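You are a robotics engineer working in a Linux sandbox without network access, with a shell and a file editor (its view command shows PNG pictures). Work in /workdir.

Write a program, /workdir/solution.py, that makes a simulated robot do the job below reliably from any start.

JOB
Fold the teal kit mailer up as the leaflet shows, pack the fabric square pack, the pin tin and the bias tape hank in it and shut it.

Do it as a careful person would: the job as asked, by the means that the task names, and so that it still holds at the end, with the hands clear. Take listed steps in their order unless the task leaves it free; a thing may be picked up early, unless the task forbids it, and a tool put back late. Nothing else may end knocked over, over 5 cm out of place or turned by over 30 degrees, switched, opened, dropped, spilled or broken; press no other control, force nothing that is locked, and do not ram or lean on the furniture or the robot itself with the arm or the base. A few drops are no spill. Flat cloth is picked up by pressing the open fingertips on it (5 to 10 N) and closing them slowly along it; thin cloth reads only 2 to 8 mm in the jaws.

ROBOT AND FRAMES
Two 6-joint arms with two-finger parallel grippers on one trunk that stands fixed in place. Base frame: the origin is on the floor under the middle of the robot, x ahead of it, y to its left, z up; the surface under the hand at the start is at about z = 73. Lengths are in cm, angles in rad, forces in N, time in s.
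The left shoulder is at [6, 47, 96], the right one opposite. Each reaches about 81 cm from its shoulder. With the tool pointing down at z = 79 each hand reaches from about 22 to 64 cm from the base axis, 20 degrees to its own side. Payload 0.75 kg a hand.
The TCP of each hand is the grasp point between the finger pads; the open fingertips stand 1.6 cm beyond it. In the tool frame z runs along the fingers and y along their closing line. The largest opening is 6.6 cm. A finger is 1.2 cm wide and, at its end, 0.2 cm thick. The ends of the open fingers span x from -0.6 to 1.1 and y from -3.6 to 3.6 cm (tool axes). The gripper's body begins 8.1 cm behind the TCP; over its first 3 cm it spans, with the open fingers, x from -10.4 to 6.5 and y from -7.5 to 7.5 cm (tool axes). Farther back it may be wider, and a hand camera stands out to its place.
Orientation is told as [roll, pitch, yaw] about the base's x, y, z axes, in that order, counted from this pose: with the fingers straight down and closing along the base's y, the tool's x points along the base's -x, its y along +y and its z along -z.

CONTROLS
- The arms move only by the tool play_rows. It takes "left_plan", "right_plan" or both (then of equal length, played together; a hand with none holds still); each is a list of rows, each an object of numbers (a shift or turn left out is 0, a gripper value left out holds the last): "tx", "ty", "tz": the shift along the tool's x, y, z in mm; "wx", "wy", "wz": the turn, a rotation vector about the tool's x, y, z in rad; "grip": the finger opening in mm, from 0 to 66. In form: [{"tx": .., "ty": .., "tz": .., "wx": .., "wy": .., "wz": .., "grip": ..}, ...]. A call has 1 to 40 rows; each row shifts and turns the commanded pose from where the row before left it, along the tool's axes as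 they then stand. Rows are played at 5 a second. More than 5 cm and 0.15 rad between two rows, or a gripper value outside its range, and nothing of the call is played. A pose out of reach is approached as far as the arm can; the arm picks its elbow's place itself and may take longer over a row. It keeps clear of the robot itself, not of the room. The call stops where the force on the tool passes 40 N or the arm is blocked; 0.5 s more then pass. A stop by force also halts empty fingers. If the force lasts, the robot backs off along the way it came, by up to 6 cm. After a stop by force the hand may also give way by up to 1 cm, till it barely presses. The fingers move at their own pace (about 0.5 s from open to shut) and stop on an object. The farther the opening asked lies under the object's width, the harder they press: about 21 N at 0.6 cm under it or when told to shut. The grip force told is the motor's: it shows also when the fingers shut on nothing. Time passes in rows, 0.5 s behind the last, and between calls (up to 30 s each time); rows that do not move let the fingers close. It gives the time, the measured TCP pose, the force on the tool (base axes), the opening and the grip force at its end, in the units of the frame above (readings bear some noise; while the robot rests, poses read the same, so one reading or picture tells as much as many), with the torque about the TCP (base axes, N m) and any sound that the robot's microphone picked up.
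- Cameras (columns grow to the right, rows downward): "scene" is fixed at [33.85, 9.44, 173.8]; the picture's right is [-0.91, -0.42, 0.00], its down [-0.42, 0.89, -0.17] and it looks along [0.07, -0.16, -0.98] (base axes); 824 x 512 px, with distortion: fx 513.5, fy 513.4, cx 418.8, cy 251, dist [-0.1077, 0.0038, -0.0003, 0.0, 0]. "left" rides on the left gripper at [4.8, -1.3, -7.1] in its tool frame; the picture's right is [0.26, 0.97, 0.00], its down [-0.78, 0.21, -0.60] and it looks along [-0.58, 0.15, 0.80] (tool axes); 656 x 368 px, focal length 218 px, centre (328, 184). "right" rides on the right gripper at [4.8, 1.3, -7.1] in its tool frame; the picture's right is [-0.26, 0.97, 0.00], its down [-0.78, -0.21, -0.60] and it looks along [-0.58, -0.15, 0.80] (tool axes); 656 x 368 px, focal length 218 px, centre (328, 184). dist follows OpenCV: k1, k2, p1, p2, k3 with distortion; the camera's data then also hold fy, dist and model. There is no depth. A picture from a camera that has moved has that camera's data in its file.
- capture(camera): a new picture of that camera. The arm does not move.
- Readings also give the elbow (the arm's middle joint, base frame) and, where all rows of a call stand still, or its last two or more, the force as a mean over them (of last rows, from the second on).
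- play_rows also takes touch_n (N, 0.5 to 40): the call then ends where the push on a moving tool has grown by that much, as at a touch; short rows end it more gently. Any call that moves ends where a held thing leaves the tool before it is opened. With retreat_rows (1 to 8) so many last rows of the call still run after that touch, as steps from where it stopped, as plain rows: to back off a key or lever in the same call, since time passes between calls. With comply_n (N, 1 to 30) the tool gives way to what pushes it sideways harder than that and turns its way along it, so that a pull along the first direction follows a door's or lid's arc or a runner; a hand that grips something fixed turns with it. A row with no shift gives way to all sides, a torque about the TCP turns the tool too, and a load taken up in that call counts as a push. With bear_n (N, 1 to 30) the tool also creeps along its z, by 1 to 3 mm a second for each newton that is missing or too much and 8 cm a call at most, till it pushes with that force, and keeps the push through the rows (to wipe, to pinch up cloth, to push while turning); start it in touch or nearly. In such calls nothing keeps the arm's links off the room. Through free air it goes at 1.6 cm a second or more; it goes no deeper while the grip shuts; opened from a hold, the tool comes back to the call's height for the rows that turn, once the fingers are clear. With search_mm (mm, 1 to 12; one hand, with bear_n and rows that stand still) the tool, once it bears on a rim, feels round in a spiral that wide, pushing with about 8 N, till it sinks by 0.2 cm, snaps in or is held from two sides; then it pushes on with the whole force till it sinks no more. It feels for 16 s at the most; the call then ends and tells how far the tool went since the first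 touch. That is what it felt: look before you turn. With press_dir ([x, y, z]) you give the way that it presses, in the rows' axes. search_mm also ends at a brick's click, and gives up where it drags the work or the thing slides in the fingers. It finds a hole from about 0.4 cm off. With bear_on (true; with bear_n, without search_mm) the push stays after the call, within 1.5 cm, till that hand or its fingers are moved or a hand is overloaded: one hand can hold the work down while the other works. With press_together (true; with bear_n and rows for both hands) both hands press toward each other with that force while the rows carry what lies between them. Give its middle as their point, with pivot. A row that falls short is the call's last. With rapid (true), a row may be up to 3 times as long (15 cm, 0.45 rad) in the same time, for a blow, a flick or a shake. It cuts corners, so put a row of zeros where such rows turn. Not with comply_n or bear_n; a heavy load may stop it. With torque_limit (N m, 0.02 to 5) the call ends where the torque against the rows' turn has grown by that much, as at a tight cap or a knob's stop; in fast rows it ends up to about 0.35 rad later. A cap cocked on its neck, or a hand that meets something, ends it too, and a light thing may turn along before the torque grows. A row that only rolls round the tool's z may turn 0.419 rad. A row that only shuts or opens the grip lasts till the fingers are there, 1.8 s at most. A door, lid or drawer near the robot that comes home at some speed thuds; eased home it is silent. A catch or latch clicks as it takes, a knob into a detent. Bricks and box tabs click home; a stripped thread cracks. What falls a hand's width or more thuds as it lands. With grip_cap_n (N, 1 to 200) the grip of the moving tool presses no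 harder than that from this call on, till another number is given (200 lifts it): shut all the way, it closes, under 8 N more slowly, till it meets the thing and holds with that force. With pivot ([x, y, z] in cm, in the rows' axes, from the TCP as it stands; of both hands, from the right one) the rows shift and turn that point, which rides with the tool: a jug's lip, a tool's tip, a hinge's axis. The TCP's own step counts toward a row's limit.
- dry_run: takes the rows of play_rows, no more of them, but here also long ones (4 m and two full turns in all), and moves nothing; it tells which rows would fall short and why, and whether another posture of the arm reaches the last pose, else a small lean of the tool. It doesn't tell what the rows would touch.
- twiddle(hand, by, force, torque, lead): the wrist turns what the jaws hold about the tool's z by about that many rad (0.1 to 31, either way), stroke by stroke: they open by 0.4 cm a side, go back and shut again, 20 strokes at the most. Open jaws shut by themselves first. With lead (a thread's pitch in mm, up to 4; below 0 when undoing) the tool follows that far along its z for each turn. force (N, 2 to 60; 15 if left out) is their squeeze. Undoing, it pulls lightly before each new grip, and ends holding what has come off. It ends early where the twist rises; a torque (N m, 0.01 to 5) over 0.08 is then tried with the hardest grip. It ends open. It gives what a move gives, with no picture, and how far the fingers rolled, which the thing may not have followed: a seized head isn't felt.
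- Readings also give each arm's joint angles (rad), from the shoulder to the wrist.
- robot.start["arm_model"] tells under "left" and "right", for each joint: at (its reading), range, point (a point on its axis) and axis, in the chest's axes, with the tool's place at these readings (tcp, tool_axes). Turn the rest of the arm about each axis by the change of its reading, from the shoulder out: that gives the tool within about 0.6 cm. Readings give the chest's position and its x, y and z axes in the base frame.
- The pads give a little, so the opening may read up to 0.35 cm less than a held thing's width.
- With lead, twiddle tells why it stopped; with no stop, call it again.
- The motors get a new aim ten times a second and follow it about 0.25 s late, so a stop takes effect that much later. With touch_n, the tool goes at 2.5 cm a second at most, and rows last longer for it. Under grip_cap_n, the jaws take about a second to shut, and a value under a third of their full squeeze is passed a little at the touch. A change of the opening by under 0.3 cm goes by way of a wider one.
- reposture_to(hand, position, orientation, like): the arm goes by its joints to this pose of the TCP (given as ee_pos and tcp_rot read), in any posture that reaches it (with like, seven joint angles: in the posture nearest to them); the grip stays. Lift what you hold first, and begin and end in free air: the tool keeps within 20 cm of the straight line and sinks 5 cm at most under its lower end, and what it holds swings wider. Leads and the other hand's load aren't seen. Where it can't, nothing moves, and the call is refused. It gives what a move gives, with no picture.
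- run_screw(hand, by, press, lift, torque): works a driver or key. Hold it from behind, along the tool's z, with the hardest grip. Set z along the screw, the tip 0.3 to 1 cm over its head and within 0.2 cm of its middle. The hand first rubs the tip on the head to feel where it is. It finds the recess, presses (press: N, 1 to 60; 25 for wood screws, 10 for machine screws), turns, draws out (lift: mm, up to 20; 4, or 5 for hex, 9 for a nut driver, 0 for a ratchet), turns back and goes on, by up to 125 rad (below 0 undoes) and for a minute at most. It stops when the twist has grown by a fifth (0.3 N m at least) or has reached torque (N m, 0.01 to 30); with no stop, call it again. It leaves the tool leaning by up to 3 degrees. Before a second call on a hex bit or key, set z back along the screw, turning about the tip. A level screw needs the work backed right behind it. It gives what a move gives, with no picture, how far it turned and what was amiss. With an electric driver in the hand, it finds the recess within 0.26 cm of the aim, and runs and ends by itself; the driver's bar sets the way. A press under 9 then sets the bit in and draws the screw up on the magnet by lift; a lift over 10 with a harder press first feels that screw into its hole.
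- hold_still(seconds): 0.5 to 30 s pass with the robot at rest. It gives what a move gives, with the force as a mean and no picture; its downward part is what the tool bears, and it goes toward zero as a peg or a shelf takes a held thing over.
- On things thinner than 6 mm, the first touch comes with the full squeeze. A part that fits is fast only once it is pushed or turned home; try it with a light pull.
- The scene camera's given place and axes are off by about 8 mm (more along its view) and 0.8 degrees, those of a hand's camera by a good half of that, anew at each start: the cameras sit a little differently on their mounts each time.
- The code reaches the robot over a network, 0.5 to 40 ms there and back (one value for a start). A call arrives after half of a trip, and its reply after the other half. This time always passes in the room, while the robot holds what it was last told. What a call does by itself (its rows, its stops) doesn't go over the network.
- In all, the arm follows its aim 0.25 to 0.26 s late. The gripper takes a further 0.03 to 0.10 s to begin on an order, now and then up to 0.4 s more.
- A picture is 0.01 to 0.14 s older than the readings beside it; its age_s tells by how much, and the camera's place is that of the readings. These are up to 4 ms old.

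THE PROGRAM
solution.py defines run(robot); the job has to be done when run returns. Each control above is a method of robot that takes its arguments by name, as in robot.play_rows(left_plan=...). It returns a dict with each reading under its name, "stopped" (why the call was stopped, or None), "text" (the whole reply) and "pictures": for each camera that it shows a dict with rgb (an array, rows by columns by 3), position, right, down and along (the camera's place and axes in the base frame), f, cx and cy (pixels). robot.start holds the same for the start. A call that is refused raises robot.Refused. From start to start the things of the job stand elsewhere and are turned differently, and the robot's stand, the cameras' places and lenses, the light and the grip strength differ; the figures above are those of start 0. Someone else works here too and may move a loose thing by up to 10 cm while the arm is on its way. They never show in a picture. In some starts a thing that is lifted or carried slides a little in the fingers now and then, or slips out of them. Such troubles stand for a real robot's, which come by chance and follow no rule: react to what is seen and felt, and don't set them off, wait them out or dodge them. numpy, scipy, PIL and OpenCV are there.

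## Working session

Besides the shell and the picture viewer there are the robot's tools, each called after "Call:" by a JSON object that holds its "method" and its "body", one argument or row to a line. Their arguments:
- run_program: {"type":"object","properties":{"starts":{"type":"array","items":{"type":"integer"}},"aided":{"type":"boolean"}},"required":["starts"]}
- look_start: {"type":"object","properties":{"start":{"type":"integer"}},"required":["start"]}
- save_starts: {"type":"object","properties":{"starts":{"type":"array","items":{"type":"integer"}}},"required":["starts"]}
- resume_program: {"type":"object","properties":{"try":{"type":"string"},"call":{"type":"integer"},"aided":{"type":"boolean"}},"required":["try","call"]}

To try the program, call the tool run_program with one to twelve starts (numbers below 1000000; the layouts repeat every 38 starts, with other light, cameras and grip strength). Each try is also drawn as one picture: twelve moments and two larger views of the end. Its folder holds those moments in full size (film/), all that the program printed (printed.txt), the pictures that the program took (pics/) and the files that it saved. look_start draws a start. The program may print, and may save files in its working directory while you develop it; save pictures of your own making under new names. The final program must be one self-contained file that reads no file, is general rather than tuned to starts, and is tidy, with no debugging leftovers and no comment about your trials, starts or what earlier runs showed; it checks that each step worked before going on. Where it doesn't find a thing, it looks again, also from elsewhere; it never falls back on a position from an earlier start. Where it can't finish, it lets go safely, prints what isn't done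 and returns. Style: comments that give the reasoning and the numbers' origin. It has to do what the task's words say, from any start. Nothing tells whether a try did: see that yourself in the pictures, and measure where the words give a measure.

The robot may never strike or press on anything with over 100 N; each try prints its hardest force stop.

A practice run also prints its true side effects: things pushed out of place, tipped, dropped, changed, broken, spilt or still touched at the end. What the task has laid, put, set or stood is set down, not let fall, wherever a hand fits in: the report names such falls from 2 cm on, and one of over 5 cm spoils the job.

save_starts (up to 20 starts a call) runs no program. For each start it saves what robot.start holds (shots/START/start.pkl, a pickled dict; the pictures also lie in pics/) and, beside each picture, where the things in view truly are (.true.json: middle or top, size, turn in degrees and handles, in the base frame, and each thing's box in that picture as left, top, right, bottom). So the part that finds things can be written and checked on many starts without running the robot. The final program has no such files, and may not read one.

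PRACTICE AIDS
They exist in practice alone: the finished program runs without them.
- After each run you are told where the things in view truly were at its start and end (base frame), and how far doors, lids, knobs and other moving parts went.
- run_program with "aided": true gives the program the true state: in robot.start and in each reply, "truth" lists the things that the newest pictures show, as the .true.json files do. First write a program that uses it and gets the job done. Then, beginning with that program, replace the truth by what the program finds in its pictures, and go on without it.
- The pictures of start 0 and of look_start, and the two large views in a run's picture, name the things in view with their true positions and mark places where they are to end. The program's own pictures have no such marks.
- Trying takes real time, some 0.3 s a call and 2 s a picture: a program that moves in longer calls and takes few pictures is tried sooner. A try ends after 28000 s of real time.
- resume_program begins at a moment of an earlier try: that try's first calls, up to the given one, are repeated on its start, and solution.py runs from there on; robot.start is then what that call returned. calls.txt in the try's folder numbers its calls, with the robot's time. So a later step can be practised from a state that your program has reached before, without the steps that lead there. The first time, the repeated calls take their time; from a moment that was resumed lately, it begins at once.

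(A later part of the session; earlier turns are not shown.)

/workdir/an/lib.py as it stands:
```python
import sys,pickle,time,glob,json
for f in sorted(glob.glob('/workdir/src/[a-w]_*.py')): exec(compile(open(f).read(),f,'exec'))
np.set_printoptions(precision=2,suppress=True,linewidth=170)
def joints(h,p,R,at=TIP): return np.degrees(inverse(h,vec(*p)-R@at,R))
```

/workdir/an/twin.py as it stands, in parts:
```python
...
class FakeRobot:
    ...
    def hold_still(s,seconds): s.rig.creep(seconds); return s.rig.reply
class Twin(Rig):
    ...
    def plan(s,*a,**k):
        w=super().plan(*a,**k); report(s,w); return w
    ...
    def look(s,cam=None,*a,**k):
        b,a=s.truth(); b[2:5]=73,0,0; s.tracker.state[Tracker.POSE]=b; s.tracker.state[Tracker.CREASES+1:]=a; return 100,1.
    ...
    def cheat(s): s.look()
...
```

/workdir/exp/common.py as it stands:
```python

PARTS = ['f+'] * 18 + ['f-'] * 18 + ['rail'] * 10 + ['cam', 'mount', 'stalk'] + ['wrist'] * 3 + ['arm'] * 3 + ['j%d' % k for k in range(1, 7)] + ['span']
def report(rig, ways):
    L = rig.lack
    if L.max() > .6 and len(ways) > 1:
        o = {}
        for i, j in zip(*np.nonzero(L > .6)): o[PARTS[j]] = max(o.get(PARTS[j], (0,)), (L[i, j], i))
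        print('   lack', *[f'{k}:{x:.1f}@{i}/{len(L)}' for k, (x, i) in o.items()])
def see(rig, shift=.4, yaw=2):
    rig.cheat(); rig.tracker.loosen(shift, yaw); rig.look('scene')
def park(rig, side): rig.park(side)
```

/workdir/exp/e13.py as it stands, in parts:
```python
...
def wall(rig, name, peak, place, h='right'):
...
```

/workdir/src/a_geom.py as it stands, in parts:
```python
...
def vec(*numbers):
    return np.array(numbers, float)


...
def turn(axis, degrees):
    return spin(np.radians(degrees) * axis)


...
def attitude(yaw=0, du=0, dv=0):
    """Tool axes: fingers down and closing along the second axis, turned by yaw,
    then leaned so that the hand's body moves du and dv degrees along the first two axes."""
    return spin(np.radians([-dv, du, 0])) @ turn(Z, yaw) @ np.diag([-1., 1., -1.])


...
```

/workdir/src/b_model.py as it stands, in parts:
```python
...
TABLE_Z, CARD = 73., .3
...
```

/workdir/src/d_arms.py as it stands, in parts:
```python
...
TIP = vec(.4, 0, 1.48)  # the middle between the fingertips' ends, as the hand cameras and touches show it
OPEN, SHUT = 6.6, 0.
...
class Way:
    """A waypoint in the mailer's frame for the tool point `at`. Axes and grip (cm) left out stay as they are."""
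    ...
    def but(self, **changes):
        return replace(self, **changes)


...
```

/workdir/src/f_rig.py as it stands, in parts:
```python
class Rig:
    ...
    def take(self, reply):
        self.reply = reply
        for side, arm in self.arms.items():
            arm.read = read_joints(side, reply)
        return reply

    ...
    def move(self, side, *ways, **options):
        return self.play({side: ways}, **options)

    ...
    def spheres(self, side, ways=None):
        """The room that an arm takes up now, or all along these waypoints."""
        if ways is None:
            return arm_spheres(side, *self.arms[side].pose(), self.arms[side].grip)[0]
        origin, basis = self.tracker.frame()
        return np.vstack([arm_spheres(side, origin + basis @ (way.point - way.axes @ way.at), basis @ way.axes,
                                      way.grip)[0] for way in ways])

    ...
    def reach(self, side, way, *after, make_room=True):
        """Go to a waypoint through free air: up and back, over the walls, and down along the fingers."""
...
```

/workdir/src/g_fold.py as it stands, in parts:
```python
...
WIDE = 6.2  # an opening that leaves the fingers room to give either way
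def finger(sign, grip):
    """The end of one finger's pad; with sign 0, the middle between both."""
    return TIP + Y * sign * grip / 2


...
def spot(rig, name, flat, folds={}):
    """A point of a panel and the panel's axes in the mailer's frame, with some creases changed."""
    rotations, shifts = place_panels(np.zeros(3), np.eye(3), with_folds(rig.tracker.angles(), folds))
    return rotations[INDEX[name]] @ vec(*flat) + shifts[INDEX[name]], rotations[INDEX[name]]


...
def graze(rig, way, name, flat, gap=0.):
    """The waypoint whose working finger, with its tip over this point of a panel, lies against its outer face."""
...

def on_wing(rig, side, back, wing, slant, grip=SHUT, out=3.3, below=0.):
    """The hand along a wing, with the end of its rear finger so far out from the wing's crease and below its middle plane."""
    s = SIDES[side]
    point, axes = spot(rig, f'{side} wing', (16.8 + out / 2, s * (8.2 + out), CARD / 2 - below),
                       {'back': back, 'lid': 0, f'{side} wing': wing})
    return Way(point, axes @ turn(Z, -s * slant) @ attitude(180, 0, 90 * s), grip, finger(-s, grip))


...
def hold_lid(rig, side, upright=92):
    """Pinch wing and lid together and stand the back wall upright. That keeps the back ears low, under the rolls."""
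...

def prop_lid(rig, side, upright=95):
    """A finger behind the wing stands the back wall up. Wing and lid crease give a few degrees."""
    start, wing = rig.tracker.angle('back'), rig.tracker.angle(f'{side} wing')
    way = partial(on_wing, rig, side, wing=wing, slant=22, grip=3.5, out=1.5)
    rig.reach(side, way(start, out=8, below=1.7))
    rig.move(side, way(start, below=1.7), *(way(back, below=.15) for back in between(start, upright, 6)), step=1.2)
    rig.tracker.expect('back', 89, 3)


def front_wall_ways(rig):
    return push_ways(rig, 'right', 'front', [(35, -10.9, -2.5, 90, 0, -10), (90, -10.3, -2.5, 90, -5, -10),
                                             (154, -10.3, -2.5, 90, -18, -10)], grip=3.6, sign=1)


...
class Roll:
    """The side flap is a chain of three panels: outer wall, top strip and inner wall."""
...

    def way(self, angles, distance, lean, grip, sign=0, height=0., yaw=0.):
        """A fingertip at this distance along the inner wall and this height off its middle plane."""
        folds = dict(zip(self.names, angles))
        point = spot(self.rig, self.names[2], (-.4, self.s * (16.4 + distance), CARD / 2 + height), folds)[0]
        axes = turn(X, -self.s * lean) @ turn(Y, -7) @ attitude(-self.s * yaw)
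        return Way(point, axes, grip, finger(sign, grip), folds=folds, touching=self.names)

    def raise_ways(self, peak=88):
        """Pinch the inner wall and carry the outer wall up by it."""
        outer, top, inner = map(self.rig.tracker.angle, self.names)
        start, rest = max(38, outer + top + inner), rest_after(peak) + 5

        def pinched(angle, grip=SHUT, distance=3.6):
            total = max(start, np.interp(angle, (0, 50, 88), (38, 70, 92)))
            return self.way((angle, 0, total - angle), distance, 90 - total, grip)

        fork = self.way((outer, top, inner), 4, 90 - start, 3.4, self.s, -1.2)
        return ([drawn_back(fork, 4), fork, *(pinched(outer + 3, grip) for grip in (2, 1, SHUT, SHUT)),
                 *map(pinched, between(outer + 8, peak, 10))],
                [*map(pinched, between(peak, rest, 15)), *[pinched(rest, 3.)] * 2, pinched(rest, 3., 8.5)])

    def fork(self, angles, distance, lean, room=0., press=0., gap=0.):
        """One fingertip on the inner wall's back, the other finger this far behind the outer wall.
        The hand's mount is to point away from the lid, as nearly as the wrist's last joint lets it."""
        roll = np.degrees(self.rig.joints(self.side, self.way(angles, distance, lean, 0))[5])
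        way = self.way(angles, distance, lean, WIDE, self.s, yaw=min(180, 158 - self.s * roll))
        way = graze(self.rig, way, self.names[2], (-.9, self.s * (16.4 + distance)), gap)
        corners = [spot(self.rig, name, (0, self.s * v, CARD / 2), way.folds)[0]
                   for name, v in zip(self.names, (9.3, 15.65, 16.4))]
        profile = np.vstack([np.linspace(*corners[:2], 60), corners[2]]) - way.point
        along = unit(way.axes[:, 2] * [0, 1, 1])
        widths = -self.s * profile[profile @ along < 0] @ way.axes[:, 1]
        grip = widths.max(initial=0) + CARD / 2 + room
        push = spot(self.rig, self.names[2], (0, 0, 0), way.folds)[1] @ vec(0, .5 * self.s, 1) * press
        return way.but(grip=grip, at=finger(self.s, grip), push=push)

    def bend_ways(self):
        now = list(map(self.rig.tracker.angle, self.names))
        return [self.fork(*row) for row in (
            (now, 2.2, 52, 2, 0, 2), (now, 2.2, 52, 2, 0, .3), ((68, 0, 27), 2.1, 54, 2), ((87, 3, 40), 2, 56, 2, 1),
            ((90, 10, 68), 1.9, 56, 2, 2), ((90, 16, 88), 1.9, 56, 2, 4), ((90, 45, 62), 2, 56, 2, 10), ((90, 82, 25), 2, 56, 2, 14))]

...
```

```bash
cd /workdir; cat an/twin.py an/tw.py; ls runs | tail -5; ls runs/066_start12 | head -20
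```

```text
"""rough physics twin: floating compliant hands + creased card. Units: m inside, cm outside."""
from lib import *
import mujoco, itertools
from scipy.spatial import ConvexHull
def boxv(x,y,z): return np.array(list(itertools.product(x,y,z)),float)
def finger_hull(s): return np.array([(x,s*y,z) for z,xs,t in ((1.48,(-.1,.9),.18),(-5,(-2.4,3.),2.8),(-7.3,(-2.2,2.6),2.9)) for x in xs for y in (0,t)])
def hand_parts(s): return {'rail':boxv((-2.7,3.1),(-7.5,7.5),(-10.5,-7.3)),'cam':boxv((3,6.3),(-s*.2,-s*2.3),(-9.4,-7.1)),'mount':boxv((-11,-6),(-2.6,2.6),(-14,-9.6)),'stalk':boxv((-6,-2),(-1.7,1.7),(-13.7,-11)),'motor':boxv((-3,3),(-3,3),(-23,-10.5))}
def fmt(v): return ' '.join(f'{k:.5f}' for k in np.ravel(v))
PAR=dict(m=.7,k=13,mu_pad=.65,mu_table=.27,mu_card=.35,rho=.05,ear=1.2)
def solid(p):
    c=p.corners.copy(); kids=[q for q in PANELS if q.parent==p.name]
    for i,v in enumerate(p.corners):
        if p.on_crease(v): c[i]+=p.outward*.05
        for q in kids:
            if abs((v-q.hinge)@q.outward)<.01: c[i]-=q.outward*.05
    if 'ear' in p.name: c=np.vstack([c,[(np.sign(c[0,0])*11.65,np.sign(c[0,1])*12,CARD/2)]])
    return np.vstack([c+Z*.14,c-Z*.14])
def build(pose):
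    A_=[];G={}
    def mesh(n,v,extra): A_.append(f'<mesh name="{n}" vertex="{fmt(v/100)}"/>'); G[n]=v; return f'<geom name="{n}" type="mesh" mesh="{n}" {extra}/>'
    def body(p,org):
        n=p.name; o=p.hinge if p.parent else vec(0,0,0); area=ConvexHull(p.corners[:,:2]).volume
        s=f'<body name="{n}" pos="{fmt((o-org)/100)}">' if p.parent else f'<body name="{n}" pos="{fmt(vec(pose[0],pose[1],73)/100)}" euler="0 0 {pose[2]}"><freejoint/>'
        if p.parent:
            on=[c@p.axis for c in p.corners if p.on_crease(c)]; k=PAR['k']/100
            s+=f'<joint name="{n}" axis="{fmt(p.axis)}" range="-30 185" stiffness="{k}" damping="{k*.01}" armature="{2e-5}" solreflimit=".004 1" solimplimit=".99 .999 .001"/>'
        s+=mesh(n,solid(p)-o,f'mass="{area*PAR["rho"]/1000+.001}" friction="{PAR["mu_card"]}"')
        return s+''.join(body(q,o) for q in PANELS if q.parent==n)+'</body>'
    W=body(PANELS[0],vec(0,0,0))
    for h,s in SIDES.items():
        W+=f'<body name="{h}" pos="0 {s} 2" gravcomp="1"><freejoint name="{h}"/><inertial pos="0 0 0" mass="1" diaginertia=".01 .01 .01"/>'
        for n,v in hand_parts(s).items(): W+=mesh(h+':'+n,v,'friction=".5" priority="2"')
        for f in (1,-1): W+=f'<body gravcomp="1"><inertial pos="0 0 0" mass=".1" diaginertia="1e-4 1e-4 1e-4"/><joint name="{h}{f}" type="slide" axis="0 {f} 0" range="0 .034" damping="100"/>'+mesh(f'{h}:finger{f}',finger_hull(f),f'friction="{PAR["mu_pad"]}" priority="2"')+'</body>'
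        W+='</body>'
    ex=''.join(f'<exclude body1="{h} outer" body2="{h} inner"/>' for h in SIDES)
    xml=f'''<mujoco><option timestep=".001" cone="elliptic" impratio="10" integrator="implicitfast" noslip_iterations="2"/><default><geom solref=".003 1" solimp=".98 .999 .0005"/></default><asset>{''.join(A_)}</asset><worldbody>
    <geom name="table" type="plane" size="2 2 .1" pos="0 0 .7301" friction="{PAR['mu_table']}" priority="1"/>{mesh('plate',boxv((0,18),(-60,60),(79,83)),'').replace('type="mesh" mesh="plate"','type="box" size=".09 .6 .02" pos=".09 0 .81"')}{W}</worldbody><contact>{ex}</contact>
    <equality>{''.join(f'<joint joint1="{h}1" joint2="{h}-1" solref=".003 1" solimp=".99 .999 .001"/>' for h in SIDES)}</equality></mujoco>'''
    return mujoco.MjModel.from_xml_string(xml),G
def abbr(n): return ''.join(w[0] for w in n.split()).upper()
class FakeRobot:
    def __init__(s,rig): s.rig=rig
    def hold_still(s,seconds): s.rig.creep(seconds); return s.rig.reply
class Twin(Rig):
    verbose=True
    def __init__(s,pose,angles={}):
        s.m,s.G=build(pose); s.d=mujoco.MjData(s.m); s.tracker=Tracker(); s.blocks=[PLATE]; s.robot=FakeRobot(s); s.shots=[]; s.n=0; s.last={}; s.worst={}; s.latched=set(); s.cap=dict(left=21,right=21)
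        s.J=[s.m.joint(p.name).qposadr[0] for p in PANELS[1:]]; s.reply={'text':'','stopped':None}
        for h,k in SIDES.items():
            q=inverse(h,vec(30,35*k,96),attitude()); s.reply[h+'_joint angles']=np.insert(q*([-1,1,1,-1,1,-1] if k>0 else 1),2,0)
        s.arms={h:Arm(h,s.reply,s.tracker) for h in SIDES}; s.tgt={h:(*a.pose(),OPEN,np.zeros(3)) for h,a in s.arms.items()}
        for h,a in s.arms.items():
            p,R=a.pose(); s.d.joint(h).qpos[:]=[*p/100,*Rotation.from_matrix(R).as_quat(scalar_first=True)]
            for f in (1,-1): s.d.joint(f'{h}{f}').qpos[0]=.033
        for n,a in angles.items(): s.m.qpos_spring[s.J[INDEX[n]-1]]=s.d.qpos[s.J[INDEX[n]-1]]=np.radians(a)
        s.peak=np.array([angles.get(p.name,0)/.6+16.5 for p in PANELS[1:]]); s.JI=[s.m.joint(p.name).id for p in PANELS[1:]]; s.M=PAR['m']/100*np.array([np.ptp([c@p.axis for c in p.corners if p.on_crease(c)]) for p in PANELS[1:]])
        s.M=s.M*[PAR.get('ear',1) if 'ear' in p.name else 1.15 if 'top' in p.name else .9 if 'inner' in p.name else 1 for p in PANELS[1:]]; s.touch=set(); s.step(s.tgt,.3); s.look('scene')
    def creep(s,sec):
        s.step(s.tgt,.5); q=s.d.qpos[s.J]; el=q-s.m.qpos_spring[s.J]; s.m.qpos_spring[s.J]+=np.where(el>.3,el*.16*(1-np.exp(-sec/6)),0)
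    def latch(s,side):
        s.latched.add(side)
        for n in ('outer','top','inner'):
            j=s.m.joint(f'{side} {n}'); j.range[:]=np.radians([89.5,90.5])
    def step(s,new,T):
        n=int(T/.002); old=s.tgt; m,d=s.m,s.d; tw={h:rotvec_of(old[h][1].T@new[h][1]) for h in SIDES}
        for i in range(1,n+1):
            a=i/n
            for h in SIDES:
                b=d.body(h); R=b.xmat.reshape(3,3); j=d.joint(h); p=old[h][0]+a*(new[h][0]-old[h][0]); Rt=old[h][1]@spin(a*tw[h]); E=Rt@R.T
                push=old[h][3]+a*(new[h][3]-old[h][3]); F=1000*(p/100-j.qpos[:3])-70*j.qvel[:3]+push
                b.xfrc_applied[:]=[*F,*(20*vec(E[2,1]-E[1,2],E[0,2]-E[2,0],E[1,0]-E[0,1])-1.2*R@j.qvel[3:]+np.cross(R@TIP/100,push))]
                for f in (1,-1): k=d.joint(f'{h}{f}'); k.qfrc_applied[0]=np.clip(7000*(new[h][2]/200-k.qpos[0]-.003*(new[h][2]<.01)),-s.cap[h],21)*(.35 if abs(k.qvel[0])>.07 else 1)
            mujoco.mj_step(m,d,2)
            if i%5==0:
                s.peak=np.maximum(s.peak,np.degrees(d.qpos[s.J])); rest=.6*(s.peak-16.5); m.qpos_spring[s.J]=np.radians(rest); m.jnt_stiffness[s.JI]=s.M*np.interp(s.peak,(16.5,40),(1,.78))/np.radians(s.peak-rest)
        for c in d.contact:
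            n1,n2=sorted((m.geom(c.geom1).name,m.geom(c.geom2).name),key=lambda x:':' not in x)
            if ':' in n1 and not(n1[:5]==n2[:5] and ':' in n2): s.touch.add(f"{n1[0]}.{n1.split(':')[1].replace('finger','f').rstrip('-1')}>{abbr(n2) if n2 in INDEX else n2}")
            elif 'plate' in (n1,n2): s.touch.add('CARD>plate')
        s.tgt=new
    def play(s,paths,step=3.,free=False,frame=None,**o):
        frame=frame or s.tracker.frame(); st={h:s.arms[h].expand(w,frame,step) for h,w in paths.items()}; s.touch=set(); W={}; s.cap.update({h:min(21,o['grip_cap_n']) for h in paths} if 'grip_cap_n' in o else {})
        for k in range(max(map(len,st.values()))):
            new=dict(s.tgt)
            for h,t in st.items():
                new[h]=t[min(k,len(t)-1)]; a=s.arms[h]; a.row(*new[h]); q=a.goal; p,R=new[h][:2]
                pts=np.vstack([*hand_parts(SIDES[h]).values(),[TIP]])@R.T+p; pl=np.hypot(np.maximum(pts[:,0]-18,0),np.maximum(pts[:,2]-83,0)).min()
                w=W.setdefault(h,[9,99,99]); mg=np.minimum(q-JOINT_LOW,JOINT_HIGH-q)
                if mg.min()<w[0]: w[0]=mg.min(); s.worst[h]=mg.argmin()
                w[1]=min(w[1],np.degrees(q[4])); w[2]=min(w[2],pl)
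            s.step(new,.15)
        s.step(s.tgt,.15); s.n+=1; note=''
        for h,a in s.arms.items():
            b=s.d.body(h); a.read=inverse(h,b.xpos*100,b.xmat.reshape(3,3),a.goal); s.reply[h+'_grip_width']=s.d.joint(h+'1').qpos[0]*200; s.reply[h+'_ft_force']=-b.xfrc_applied[:3]
        for h,w in W.items():
            if w[0]<.03: note+=f' {h[0]}:LIMIT j{s.worst[h]} {np.degrees(w[0]):.0f}'
            if w[1]<12: note+=f' {h[0]}:PITCH {w[1]:.0f}'
            if w[2]<2.5: note+=f' {h[0]}:PLATE {w[2]:.1f}'
        if s.verbose or note:
            f=lambda v,n=1:','.join(f'{k:.{n}f}' for k in v)
            print(s.n,*[f"{h[0]} {f(s.where(h,w[-1].at)[0])} F {f(s.tracker.frame()[1].T@s.reply[h+'_ft_force'],0)}" for h,w in paths.items()],s.tr(),*sorted(s.touch),note)
        return True
    def plan(s,*a,**k):
        w=super().plan(*a,**k); report(s,w); return w
    def truth(s):
        b=s.d.body('base'); return np.r_[b.xpos*100,Rotation.from_matrix(b.xmat.reshape(3,3)).as_euler('xyz',degrees=True)],np.degrees(s.d.qpos[s.J])
    def tr(s):
        b,a=s.truth(); o=''
        for p,x in zip(PANELS[1:],a):
            if abs(x-s.last.get(p.name,0))>2.5: o+=f'{abbr(p.name)}={x:.0f} '; s.last[p.name]=x
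        if np.abs((b-s.last.get(0,0))*[1,1,1,.15,.15,.15]).max()>.2: o+=f'|{b[0]:.1f} {b[1]:.1f} {b[2]-73:.1f} y{b[5]:.0f} t{np.hypot(b[3],b[4]):.0f}| '; s.last[0]=b
        return o
    def look(s,cam=None,*a,**k):
        b,a=s.truth(); b[2:5]=73,0,0; s.tracker.state[Tracker.POSE]=b; s.tracker.state[Tracker.CREASES+1:]=a; return 100,1.
    def mark(s,name=''):
        if name: print('==',name)
    def cheat(s): s.look()
    def snap(s,views=((-35,25),(-100,15)),sc=9):
        ims=[]; c=s.truth()[0][:3]+vec(0,0,7)
        for az,el in views:
            e=vec(cosd(az)*cosd(el),sind(az)*cosd(el),sind(el)); r=unit(np.cross(Z,e)); up=np.cross(e,r); H,Wd=300,400; im=np.full((H,Wd,3),235,np.uint8); zb=np.full((H,Wd),-1e9); yy,xx=np.indices((H,Wd))
            for n,v in s.G.items():
                if n=='plate': continue
                b=s.d.body(s.m.geom(n).bodyid[0]); P=v@b.xmat.reshape(3,3).T+b.xpos*100-c; Q=np.stack([Wd/2+P@r*sc,H/2-P@up*sc,P@e*sc],1); hull=ConvexHull(Q)
                col=vec(170,170,40) if n in INDEX else vec(90,90,200) if n[0]=='r' else vec(200,120,90)
                for t,eq in zip(hull.simplices,hull.equations):
                    if eq[2]<.01: continue
                    mk=np.zeros((H,Wd),np.uint8); cv2.fillConvexPoly(mk,Q[t,:2].round().astype(np.int32),1); i=np.nonzero(mk); z=np.clip(-(eq[0]*xx[i]+eq[1]*yy[i]+eq[3])/eq[2],Q[t,2].min(),Q[t,2].max()); ok=z>zb[i]; i=(i[0][ok],i[1][ok]); zb[i]=z[ok]; im[i]=col*(.6+.4*(eq[:3]@vec(.45,-.7,.55)))
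            cv2.putText(im,str(s.n),(3,14),0,.5,(0,0,0)); ims.append(im)
        s.shots+=ims
    def save(s,cols=4):
        L=s.shots+[s.shots[0]*0]*(-len(s.shots)%cols); cv2.imwrite('/workdir/tmp/a.png',np.vstack([np.hstack(L[i:i+cols]) for i in range(0,len(L),cols)]))
CHECKPOINT=True
def truth_angle(rig,name): return rig.truth()[1][INDEX[name]-1]
import sys
exec(open('twin.py').read())
exec(open('../exp/common.py').read()); exec(open(f'../exp/{sys.argv[1]}.py').read())
if len(sys.argv)>4: PAR.update(eval(sys.argv[4]))
t0=time.time(); rig=Twin(eval(sys.argv[2]) if len(sys.argv)>2 else (33,-14,0),eval(sys.argv[3]) if len(sys.argv)>3 else {})
try: experiment(rig)
finally: rig.snap(); rig.save(); print('%.0f s'%(time.time()-t0))
062_start12
063_start12
064_start12
065_start12
066_start12
calls.txt
film
film.png
marks.pkl
pics
printed.txt
solution.py
views.pkl
```

```bash
cd /workdir; python - <<'E'
s=open('src/g_fold.py').read()
i=s.index('    def bend_ways(self):')
s=s[:i]+'''    def pressing(self, angles, distance, lean, press=0., gap=0.):
        """The back of the shut fingers on the inner wall's back."""
        way = graze(self.rig, self.way(angles, distance, lean, SHUT), self.names[2], (-.4, self.s * (16.4 + distance)), gap)
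        return way.but(push=press * vec(0, -.5 * self.s, -1))

    def bend_ways(self):
        now = list(map(self.rig.tracker.angle, self.names))
        return [self.pressing(*row) for row in (
            (now, 1.7, 52, 0, 2), (now, 1.7, 52, 0, .3), ((68, 0, 27), 1.6, 56), ((87, 3, 40), 1.5, 60, 1),
            ((90, 15, 60), 1.5, 62, 2), ((90, 25, 72), 1.5, 62, 5), ((90, 55, 45), 1.5, 62, 10), ((90, 88, 12), 1.5, 62, 14))]

    def close_ways(self):
        now = list(map(self.rig.tracker.angle, self.names))
        return [self.fork(*row) for row in (
            (now, 2.7, 24, 2, 0, 1.5), (now, 2.7, 24, 1, 0, 0), ((72, 52, 38), 2.7, 20, 0), ((90, 62, 48), 2.7, 12, .2, 1),
            ((90, 72, 66), 3, 6, .2, 1), ((90, 80, 82), 3.3, 0), ((90, 85, 96), 3.7, -6))]
'''
open('src/g_fold.py','w').write(s)
E
cat > exp/e27.py <<'E'
def steps(rig, side, ways, n):
    for k in range(0, len(ways), n): rig.move(side, *ways[k:k + n], step=1.2)
def experiment(rig):
    R, L = 'right', 'left'; rig.cheat(); roll = Roll(rig, R)
    if not rig.arms[L].push.any(): see(rig); hold_lid(rig, L, 88); see(rig)
    ways = roll.bend_ways(); rig.plan(R, ways, rig.spheres(L)); rig.reach(R, ways[0]); rig.look(R); ways = roll.bend_ways(); steps(rig, R, ways[1:-3], 1)
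    rig.move(L, on_wing(rig, L, 92, 0, 22, out=-1).but(push=-8 * Z))
    steps(rig, R, ways[-3:], 1); rig.take(rig.robot.hold_still(seconds=8))
    rig.move(R, ways[-3].but(push=(0, 0, 0)), roll.pressing((70, 50, 25), 1.5, 56), roll.pressing((50, 50, 25), 1.5, 52, 0, 2), step=1.2, free=True)
    see(rig); rig.cheat()
    ways = roll.close_ways(); rig.plan(R, ways, rig.spheres(L)); rig.reach(R, ways[0]); steps(rig, R, ways[1:], 1)
    w = ways[-1]; w = w.but(grip=SHUT, at=TIP, point=w.point + w.axes @ (TIP - w.at))
    rig.move(R, *[w] * 4, grip_cap_n=12); rig.move(R, w.but(push=-8 * Z)); rig.move(R, w.but(push=-16 * Z))
    rig.look(R); rig.move(R, w, grip_cap_n=200)
    for g in (2, 3.5): rig.move(R, *[w.but(grip=g)] * 2)
E
cd an; python tw.py e27 "(36.5,-15,-6)" "{'front':86,'back':77,'left back ear':80,'right back ear':78,'left front ear':75,'right front ear':83,'right outer':47,'right inner':23,'left inner':31,'right wing':10}"
```

```text
1 r -3.9,-25.5,23.0 F 0,-0,-0 F=87 B=71 LFE=75 LBE=80 LI=30 RFE=83 RBE=78 RO=44 RI=23 RW=10 |36.5 -15.0 -0.0 y-6 t0|  
2 l 14.3,16.2,12.9 F -0,-0,-0  
3 l 6.1,7.2,10.8 F 0,0,-0 B=87 RBE=83  l.f>L l.f>LW  l:LIMIT j1 -7
4 l 6.1,7.2,10.8 F 1,-0,8  l.f>L l.f>LW 
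5 r -0.3,-16.8,4.9 F 0,0,-0  l.f>L l.f>LW 
6 r -0.4,-15.7,6.2 F -0,0,0  l.f>L l.f>LW 
7 r -0.4,-12.2,8.3 F 0,-0,0 RFE=86 RBE=87 RO=67 RI=27  l.f>L l.f>LW r.f>RI 
8 r -0.4,-8.9,8.5 F -0,-0,1 RFE=90 RBE=90 RO=88 RT=3 RI=30  l.f>L l.f>LW r.f>RI 
9 r -0.4,-8.0,8.0 F -0,-3,3 RT=14 RI=52  l.f>L l.f>LW r.f>RI 
10 l 5.4,7.3,10.7 F 2,1,7 B=90 RW=6  l.f>L l.f>LW r.f>RI 
11 r -0.4,-7.5,7.4 F -0,-3,5 RT=21 RI=74  l.f>L l.f>LW r.f>RI 
12 r -0.4,-7.0,6.9 F -0,-3,7 RT=73 RI=42 RW=10  l.f>L l.f>LW r.f>RI r.f>RT 
13 r -0.4,-6.8,6.6 F 0,-5,13 RT=95 RI=36  l.f>L l.f>LW r.f>RT 
14 r 1.4,-13.2,6.6 F 0,-0,-0 RFE=84 RO=51 RT=54 RI=41 RW=4  l.f>L l.f>LW r.f>RI r.f>RT 
15 r -0.1,-12.2,7.2 F 0,0,-0  l.f>L l.f>LW 
16 r -0.9,-11.1,7.5 F 0,-0,0  l.f>L l.f>LW 
17 r -0.9,-8.4,7.9 F -0,-0,0 RO=57 RT=58 RI=45  l.f>L l.f>LW r.f>RI 
18 r -0.9,-6.3,7.1 F 1,-2,11 F=90 RO=41 RT=71 RI=51 RW=10  l.f>L l.f>LW r.f>RI 
19 r -0.8,-6.8,6.5 F 1,-4,19 RO=37 RT=78 RI=45 |36.5 -14.8 -0.0 y-6 t0|  l.f>L l.f>LW r.f>RI 
20 r -0.9,-7.9,5.0 F 1,-2,7 RFE=92 RO=25 RT=74 RI=66 |36.3 -14.3 -0.0 y-7 t0|  l.f>L l.f>LW r.f>RI 
21 r -0.9,-8.4,3.0 F 0,0,1 F=87 RO=20 RT=82 RI=79 |36.2 -14.7 -0.0 y-6 t0|  l.f>L l.f>LW r.f>RI 
22 r -0.9,-9.2,3.0 F -0,-0,1 RFE=87 RBE=87 RO=15 RT=78 RI=84  l.f>L l.f>LW r.f>RFE r.f>RI 
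23 r -0.8,-9.2,2.9 F 1,-1,7  l.f>L l.f>LW r.f>RFE r.f>RI 
24 r -0.7,-9.2,2.6 F 2,-1,13 F=92 RI=87  l.f>L l.f>LW r.f>RFE r.f>RI 
25 r -0.8,-9.2,3.0 F 1,-1,1 L=3 |35.9 -14.7 0.2 y-7 t1|  l.f>L l.f>LW r.f>RFE r.f>RI 
26 r -0.9,-9.1,3.0 F 0,0,1 F=87 RFE=90 RBE=90 RO=21 RI=85  l.f>L l.f>LW r.f>RI 
27 r -0.9,-9.1,3.0 F 0,0,1 |36.1 -14.8 0.0 y-6 t0|  l.f>L l.f>LW r.f>RI 
31 s
```

```bash
cd /workdir; python - <<'E'
s=open('src/g_fold.py').read()
s=s.replace("""(now, 2.7, 24, 2, 0, 1.5), (now, 2.7, 24, 1, 0, 0), ((72, 52, 38), 2.7, 20, 0), ((90, 62, 48), 2.7, 12, .2, 1),
            ((90, 72, 66), 3, 6, .2, 1), ((90, 80, 82), 3.3, 0), ((90, 85, 96), 3.7, -6))]""","""(now, 2.7, 28, 4, 0, 1.5), (now, 2.7, 28, 4, 0, 0), ((now[0], 66, 60), 2.8, 26, 1.2, 1), ((70, 68, 60), 2.8, 20, .2, 1), ((90, 70, 62), 2.8, 10, .2, 1),
            ((90, 78, 72), 3, 5, .2, 1), ((90, 84, 84), 3.3, 0), ((90, 88, 94), 3.7, -6))]""")
open('src/g_fold.py','w').write(s)
E
cd an; python tw.py e27 "(36.5,-15,-6)" "{'front':86,'back':77,'left back ear':80,'right back ear':78,'left front ear':75,'right front ear':83,'right outer':47,'right inner':23,'left inner':31,'right wing':10}" | sed 's/l.f>L l.f>LW//' | tail -17
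```

```text
13 r -0.4,-6.8,6.6 F 0,-5,13 RT=95 RI=36   r.f>RT 
14 r 1.4,-13.2,6.6 F 0,-0,-0 RFE=84 RO=51 RT=54 RI=41 RW=4   r.f>RI r.f>RT 
15 r 0.2,-12.0,7.2 F 0,0,-0   
16 r -0.9,-11.1,7.5 F -0,-0,0   r.f>RI 
17 r -1.0,-10.7,6.9 F -1,-5,8 F=89 RT=90 RI=26 RW=10 |36.5 -14.7 -0.0 y-6 t0|   r.f>RI r.f>RT 
18 r -1.0,-8.8,6.9 F -1,-6,11 RFE=86 RT=94 RI=22 |36.7 -14.5 -0.0 y-6 t0|   r.f>RI r.f>RT 
19 r -0.9,-7.2,6.7 F -0,-7,18 RBE=93 RO=54 RT=84 RI=33 |36.5 -14.1 -0.0 y-6 t0|   r.f>RI 
20 r -0.8,-7.4,6.6 F 2,-4,25 RO=57 RT=69 RI=49   r.f>RI 
21 r -0.6,-7.8,6.5 F 4,-1,30 RBE=108 RO=59 RT=53 RI=67 |36.3 -14.6 -0.0 y-6 t0|   r.f>RI 
22 r -0.5,-8.3,6.5 F 5,2,36 RBE=100 RT=45 RI=75 |36.2 -15.0 -0.0 y-5 t0|   r.f>RI 
23 r -0.4,-8.8,6.5 F 5,4,36 RBE=89 |36.2 -15.4 -0.0 y-5 t0|   r.f>RI 
24 r -0.3,-8.8,6.5 F 6,3,44 RBE=96 RT=42 RI=78   r.f>RI 
25 r -0.3,-8.8,6.4 F 7,4,52 RBE=103   r.f>RI 
26 r -0.4,-8.7,6.5 F 6,5,36 RBE=88 |35.9 -16.0 -0.0 y-5 t0|   r.f>RI 
27 r -0.5,-9.1,6.5 F 4,0,36 RBE=115 RT=46 RI=75 |36.0 -15.8 -0.0 y-6 t0|   r.f>RI 
28 r -0.6,-9.2,6.5 F 3,-1,36 RO=66 RT=49 RI=71   r.f>RI 
39 s
```

```bash
cd /workdir; grep -n "def roll_ways" -B16 -A14 runs/066_start12/solution.py | cut -c1-190; tail -32 runs/066_start12/printed.txt | cut -c1-200
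```

```text
== left ears call 150
163 look s 260 0.93 [ 36.4 -14.8  -3.7] F=88 B=72 LFE=76 LBE=80 LI=31 RFE=81 RBE=80 RI=31 RW=10 / |36.5 -15.0 0.1 y-4 t0| F=90 LFE=76 RFE=81 RI=32 RBE=79 LBE=80 RW=11 B=71 
== ears call 163
169 look s 249 0.92 [ 36.4 -14.9  -3.5] F=88 B=72 LFE=76 LBE=80 LI=31 RFE=81 RBE=80 RO=46 RI=23 RW=10 / |36.7 -15.0 0.0 y-4 t0| RI=23 LFE=76 F=86 RW=11 LBE=80 RO=47 RBE=79 RFE=83 
== raised call 169
170 r -4.8,-25.4,23.1 e 0.0,0.0,0.1 F 1,-1,3 g6.61 
171 l 12.8,16.3,13.7 e 0.2,0.1,-0.1 F -12,6,3 g4.97 
172 l 6.1,7.3,10.9 e 0.1,0.1,0.1 F 12,-8,-7 g0.18 |36.4 -15.0 0.1 y-4 t1| L=2 B=85 
173 l 6.0,7.3,10.6 e -0.0,0.1,-0.2 F -1,2,14 g0.18 
174 look s 225 0.80 [ 36.3 -14.7  -3.4] F=89 B=85 L=3 LFE=76 LBE=80 LI=31 RFE=81 RBE=80 RO=45 RI=22 RW=10 / |36.4 -15.0 0.1 y-4 t0| LBE=80 L=2 B=86 LFE=76 LI=30 F=86 RW=11 
== lid call 174
175 r -0.8,-16.6,4.6 e -0.1,-0.0,0.1 F -5,-2,6 g2.12 H -1,-0,12 RO=44 RBE=81 
176 look r 64 0.90 [ 36.5 -14.6  -3.3] F=87 B=85 L=3 LFE=76 LBE=80 LI=31 RFE=81 RBE=80 RO=45 RI=22 RW=10 / |36.4 -15.0 0.1 y-4 t0| RI=23 RO=44 LBE=80 RFE=82 L=2 RBE=81 B=85 RW=11 LFE=76 
177 r -0.9,-15.6,5.7 e -0.0,-0.1,-0.1 F 5,-1,-7 g2.12 H -2,3,13 RO=46 
178 r -0.7,-12.4,8.0 e 0.2,-0.0,0.1 F 2,-1,-5 g2.63 H -0,2,13 RI=27 RO=69 RFE=86 RBE=86 
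179 r -0.7,-9.3,8.4 e 0.2,0.1,0.1 F -0,-2,-5 g3.15 H -1,1,12 RT=2 RI=33 RFE=89 RO=89 RBE=89 F=84 
180 r -0.5,-8.5,8.1 e 0.4,-0.0,0.1 F -3,-7,5 g3.16 H -0,2,14 RT=8 RI=49 
181 r -0.5,-8.0,7.7 e 0.4,0.1,0.2 F -3,-6,6 g2.70 H -0,-1,12 RT=13 RI=68 
182 r -0.5,-7.8,7.2 e 0.4,0.0,0.0 F -4,-6,7 g2.65 H -1,1,12 RT=23 RI=78 
183 r -0.6,-7.3,6.5 e 0.3,0.1,-0.0 F -3,-5,5 g2.61 H 0,1,13 RT=31 RI=89 
184 l 5.1,7.2,10.7 e -0.0,-0.0,-0.1 F 9,-8,1 g0.18 H -3,-5,5 RI=91 RW=6 B=90 
185 r -0.8,-7.3,5.4 e 0.1,-0.2,-0.3 F -4,-6,5 g2.53 H 9,-8,1 RT=30 RI=107 RO=86 RW=4 
186 r -0.7,-7.4,4.7 e 0.2,-0.0,-0.1 F -3,-2,4 g2.15 H 9,-7,1 RT=25 RI=126 RO=89 
187 r -0.7,-7.8,4.4 e 0.2,0.0,0.5 F -10,-10,20 g1.33 H 7,-6,1 |36.3 -14.8 0.0 y-3 t0| RT=36 RI=130 RW=6 
188 r -0.4,-8.1,3.5 e 0.5,0.2,0.2 F 0,3,10 g1.33 H 7,-5,2 RI=125 RT=46 
189 r -0.5,-8.8,3.3 e 0.4,-0.1,-0.0 F -5,-7,6 g1.10 H 6,-5,2 RT=52 
190 r -0.4,-8.9,3.2 e 0.5,-0.1,-0.1 F 7,4,10 g0.96 H 6,-5,2 RI=122 RT=55 
191 r -0.6,-8.9,3.0 e 0.3,-0.2,-0.3 F 6,3,16 g0.90 H 6,-5,2 RI=120 RT=59 
192 look r 9 1.00 [ 36.5 -14.6  -3.3] F=87 B=85 L=3 LFE=76 LBE=80 LI=31 RFE=81 RBE=80 RO=45 RI=22 RW=10 / |36.3 -14.8 0.0 y-3 t0| RI=120 RO=90 RT=59 RFE=90 RBE=90 LBE=80 L=3 RW=6 F=84 B=90 
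193 r -0.8,-8.9,3.0 e 0.1,-0.1,-0.3 F 2,1,-4 g0.82 H 5,-5,3 
194 r -0.6,-8.5,3.4 e 0.3,0.3,0.1 F 1,1,-7 g2.06 H 6,-5,3 RI=114 RT=47 
195 r -0.8,-8.5,3.4 e 0.1,0.2,0.1 F 1,-0,-4 g3.46 H 5,-5,2 RI=108 RO=88 RT=44 
```

```bash
cd /workdir; python - <<'E'
s=open('src/g_fold.py').read()
s=s.replace("def on_wing(rig, side, back, wing, slant, grip=SHUT, out=3.3, below=0.):","def on_wing(rig, side, back, wing, slant, grip=SHUT, out=3.3, below=0., lid=0.):")
s=s.replace("{'back': back, 'lid': 0, f'{side} wing': wing})","{'back': back, 'lid': lid, f'{side} wing': wing})")
i=s.index('def prop_lid'); j=s.index('def front_wall_ways'); s=s[:i]+s[j:]
i=s.index('    def way(self, angles'); j=s.index('    def raise_ways')
s=s[:i]+'''    def way(self, angles, distance, lean, grip, sign=0, height=0., along=-.4):
        """A fingertip at this distance down the inner wall and this height off its middle plane."""
        folds = dict(zip(self.names, angles))
        point = spot(self.rig, self.names[2], (along, self.s * (16.4 + distance), CARD / 2 + height), folds)[0]
        axes = turn(X, -self.s * lean) @ turn(Y, -7) @ attitude()
        return Way(point, axes, grip, finger(sign, grip), folds=folds, touching=self.names)

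'''+s[j:]
i=s.index('    def fork(self')
s=s[:i]+'''    def fork(self, angles, distance, lean, room=0., press=0., gap=0.):
        """One fingertip on the inner wall's back, the other finger this far behind the outer wall."""
        way = self.way(angles, distance, lean, WIDE, -self.s)
        way = graze(self.rig, way, self.names[2], (-2.2, self.s * (16.4 + distance)), gap)
        corners = [spot(self.rig, name, (0, self.s * v, CARD / 2), way.folds)[0]
                   for name, v in zip(self.names, (9.3, 15.65, 16.4))]
        profile = (np.vstack([np.linspace(*corners[:2], 60), corners[2]]) - way.point) * [0, 1, 1]
        widths = self.s * profile[profile @ way.axes[:, 2] < 0] @ way.axes[:, 1]
        grip = widths.max(initial=0) + CARD / 2 + room
        push = spot(self.rig, self.names[2], (0, 0, 0), way.folds)[1] @ vec(0, .3 * self.s, 1) * press
        return way.but(grip=grip, at=finger(-self.s, grip), push=push)

    def roll_ways(self):
        now = list(map(self.rig.tracker.angle, self.names))
        return [self.fork(*row) for row in (
            (now, .5, 50, 2, 0, 2), (now, .5, 50, 2, 0, .3), ((68, 0, 24), .5, 50, 1.5, 1), ((89, 2, 25), .4, 50, 1, 2),
            ((90, 20, 30), .4, 50, 1, 7), ((90, 45, 30), .4, 48, .8, 7), ((90, 70, 30), .4, 42, .6, 7), ((90, 92, 30), .4, 35, .4, 9),
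            ((90, 85, 45), 1.5, 25, .2, 4), ((90, 85, 60), 2.5, 15, .1, 2), ((90, 86, 78), 3.1, 5, 0, 1), ((90, 90, 91), 3.6, -4))]
'''
open('src/g_fold.py','w').write(s)
E
cat > exp/e27.py <<'E'
def steps(rig, side, ways, n):
    for k in range(0, len(ways), n): rig.move(side, *ways[k:k + n], step=1.2)
def experiment(rig):
    R, L = 'right', 'left'; rig.cheat(); roll = Roll(rig, R)
    if not rig.arms[L].push.any(): see(rig); hold_lid(rig, L, 88); see(rig)
    rig.move(L, on_wing(rig, L, 94, 0, 22, out=-1, lid=-20).but(push=-8 * Z), step=1); see(rig); rig.cheat()
    ways = roll.roll_ways(); rig.plan(R, ways, rig.spheres(L)); rig.reach(R, ways[0]); rig.look(R); ways = roll.roll_ways(); steps(rig, R, ways[1:8], 1)
    rig.take(rig.robot.hold_still(seconds=8)); steps(rig, R, ways[8:], 1)
    w = ways[-1]; w = w.but(grip=SHUT, at=TIP, point=w.point + w.axes @ (TIP - w.at))
    rig.move(R, *[w] * 4, grip_cap_n=10); rig.move(R, w.but(push=-8 * Z)); rig.move(R, w.but(push=-16 * Z))
    rig.look(R); rig.move(R, w, grip_cap_n=200)
    for g in (2, 3.5): rig.move(R, *[w.but(grip=g)] * 2)
E
cd an; python tw.py e27 "(36.5,-15,-6)" "{'front':86,'back':77,'left back ear':80,'right back ear':78,'left front ear':75,'right front ear':83,'right outer':47,'right inner':23,'left inner':31,'right wing':10}" | sed 's/l.f>L l.f>LW//' | tail -27
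```

```text
1 r -3.9,-25.5,23.0 F 0,-0,-0 F=87 B=71 LFE=75 LBE=80 LI=30 RFE=83 RBE=78 RO=44 RI=23 RW=10 |36.5 -15.0 -0.0 y-6 t0|  
2 l 14.3,16.2,12.9 F -0,-0,-0  
3 l 6.1,7.2,10.8 F 0,0,-0 B=87 RBE=83    l:LIMIT j1 -7
4 l 6.1,7.2,10.8 F 1,-0,8   
5 l 6.6,7.2,10.6 F 2,-0,8 B=92 L=-18 RBE=88   
6 r -2.1,-16.3,3.9 F 0,0,-0 B=89 L=-15 RBE=85 |36.1 -15.0 -0.0 y-6 t0|   
7 r -2.2,-15.2,5.1 F -0,0,0   
8 r -2.2,-12.2,7.2 F -0,-0,0 RFE=86 RO=68   r.f>RI 
9 r -2.2,-9.3,7.7 F -0,-1,0 RFE=90 RBE=90 RO=89 RI=26 |35.9 -14.9 -0.0 y-6 t0|   r.f>RI 
10 r -2.3,-8.7,7.6 F -1,-5,4 RT=13 RI=38   r.f>RI 
11 r -2.3,-8.2,7.5 F -1,-1,7 RI=65 |35.8 -14.7 -0.0 y-6 t0|   r.f>RI 
12 r -2.3,-8.1,6.9 F -0,0,7 RI=110   r.f>RI 
13 r -2.2,-8.2,6.0 F 0,2,5 B=86 L=-12 RO=87 RI=129 |35.7 -14.9 -0.0 y-6 t0|   r.f>RI 
14 r -2.2,-7.5,5.6 F 0,-0,2 RT=9 RI=125   r.f>RI r.f>RO 
15 r -2.2,-7.0,4.7 F -0,1,2 RI=132   r.f>RI 
16 r -2.2,-7.5,3.9 F -0,1,3 RO=90 RT=14 RI=142   r.f>RI r.f>RO 
17 r -2.2,-8.4,3.2 F -0,1,2 RT=42 RI=134   r.f>RI r.f>RO 
18 r -2.2,-9.1,3.2 F -0,0,3 RT=47   r.f>RI r.f>RO r.mount>RW 
19 r -2.2,-9.0,3.2 F -0,0,11   r.f>RI r.f>RO r.mount>RW 
20 r -2.2,-9.1,2.7 F -0,-0,14 RW=7   r.f>RI r.f>RO r.mount>RW 
21 r -2.1,-9.0,3.0 F 1,-0,1 |35.4 -14.9 0.1 y-6 t1|   r.f>RI r.f>RO r.mount>RW 
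22 r -2.1,-9.0,2.9 F 1,1,0 B=83 L=-9 RT=38 RI=131 RW=10   r.f>RI 
23 r -2.2,-9.0,3.0 F 0,1,0 RI=124   r.f>RI 
23 s
```

```bash
cd /workdir; python - <<'E'
s=open('src/g_fold.py').read()
i=s.index('    def roll_ways(self')
s=s[:i]+'''    def roll_ways(self):
        now = list(map(self.rig.tracker.angle, self.names))
        return [self.fork(*row) for row in (
            (now, 1.8, 50, 2, 0, 2), (now, 1.8, 50, 2, 0, .3), ((68, 0, 27), 1.7, 56, 1.5), ((88, 3, 40), 1.6, 64, 1, 1),
            ((90, 14, 72), 1.6, 66, 1, 2), ((90, 22, 88), 1.6, 66, 1, 5), ((90, 55, 58), 1.6, 66, 1, 10), ((90, 92, 21), 1.6, 66, 1, 14),
            ((90, 82, 45), 2, 40, .3, 3), ((90, 82, 60), 2.5, 20, .1, 2), ((90, 84, 78), 3.1, 5, 0, 1), ((90, 90, 91), 3.6, -4))]
'''
s=s.replace("vec(0, .3 * self.s, 1) * press","vec(0, .8 * self.s, 1) * press")
open('src/g_fold.py','w').write(s)
E
cd an; python tw.py e27 "(36.5,-15,-6)" "{'front':86,'back':77,'left back ear':80,'right back ear':78,'left front ear':75,'right front ear':83,'right outer':47,'right inner':23,'left inner':31,'right wing':10}" | sed 's/l.f>L l.f>LW//' | tail -19
```

```text
6 r -2.1,-16.8,5.1 F 0,0,-0 B=89 L=-15 RBE=85 |36.1 -15.0 -0.0 y-6 t0|   
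7 r -2.2,-15.8,6.3 F -0,0,0   
8 r -2.2,-12.2,8.4 F -0,-0,0 RFE=86 RO=67 RI=27   r.f>RI 
9 r -2.2,-8.6,8.7 F 0,-0,1 RFE=89 RBE=90 RO=88 RT=5 RI=36   r.f>RI 
10 r -2.2,-7.4,7.6 F -0,-0,2 RT=11 RI=76 |35.9 -14.9 -0.0 y-6 t0|   r.f>RI 
11 r -2.2,-7.3,6.5 F -0,-0,3 RI=104   r.f>RI 
12 r -2.2,-6.9,6.4 F -0,-1,11 RO=90 RT=15 RI=99   r.f>RI r.rail>table 
13 r -2.2,-6.7,6.3 F -0,-3,21 RT=12 RI=103   r.f>RI r.f>table r.rail>table 
14 r -2.2,-6.8,5.2 F 0,0,0 B=86 L=-12 RO=84 RT=22 RI=112 |35.7 -14.8 -0.0 y-6 t0|   r.f>RI r.f>RO 
15 r -2.2,-6.9,4.6 F -0,0,2 RO=86 RI=119   r.f>RI r.f>RO 
16 r -2.2,-7.4,3.7 F -0,1,2 RO=89 RT=25 RI=133   r.f>RI r.f>RO 
17 r -2.2,-8.3,3.1 F -0,1,2 RT=42   r.f>RI r.f>RO 
18 r -2.3,-9.0,3.2 F -1,0,2 RT=47   r.f>RI r.f>RO r.mount>RW 
19 r -2.2,-9.0,3.2 F -0,0,10   r.f>RI r.f>RO 
20 r -2.2,-9.1,2.7 F -0,-0,13   r.f>RI r.f>RO r.mount>RW 
21 r -2.1,-9.0,3.0 F 1,0,1 |35.3 -14.9 0.1 y-6 t1|   r.f>RI r.f>RO r.mount>RW 
22 r -2.1,-8.9,2.9 F 1,1,0 B=83 L=-8 RT=40 RI=130   r.f>RI 
23 r -2.2,-9.0,3.0 F 0,1,1 RI=123   r.f>RI 
24 s
```

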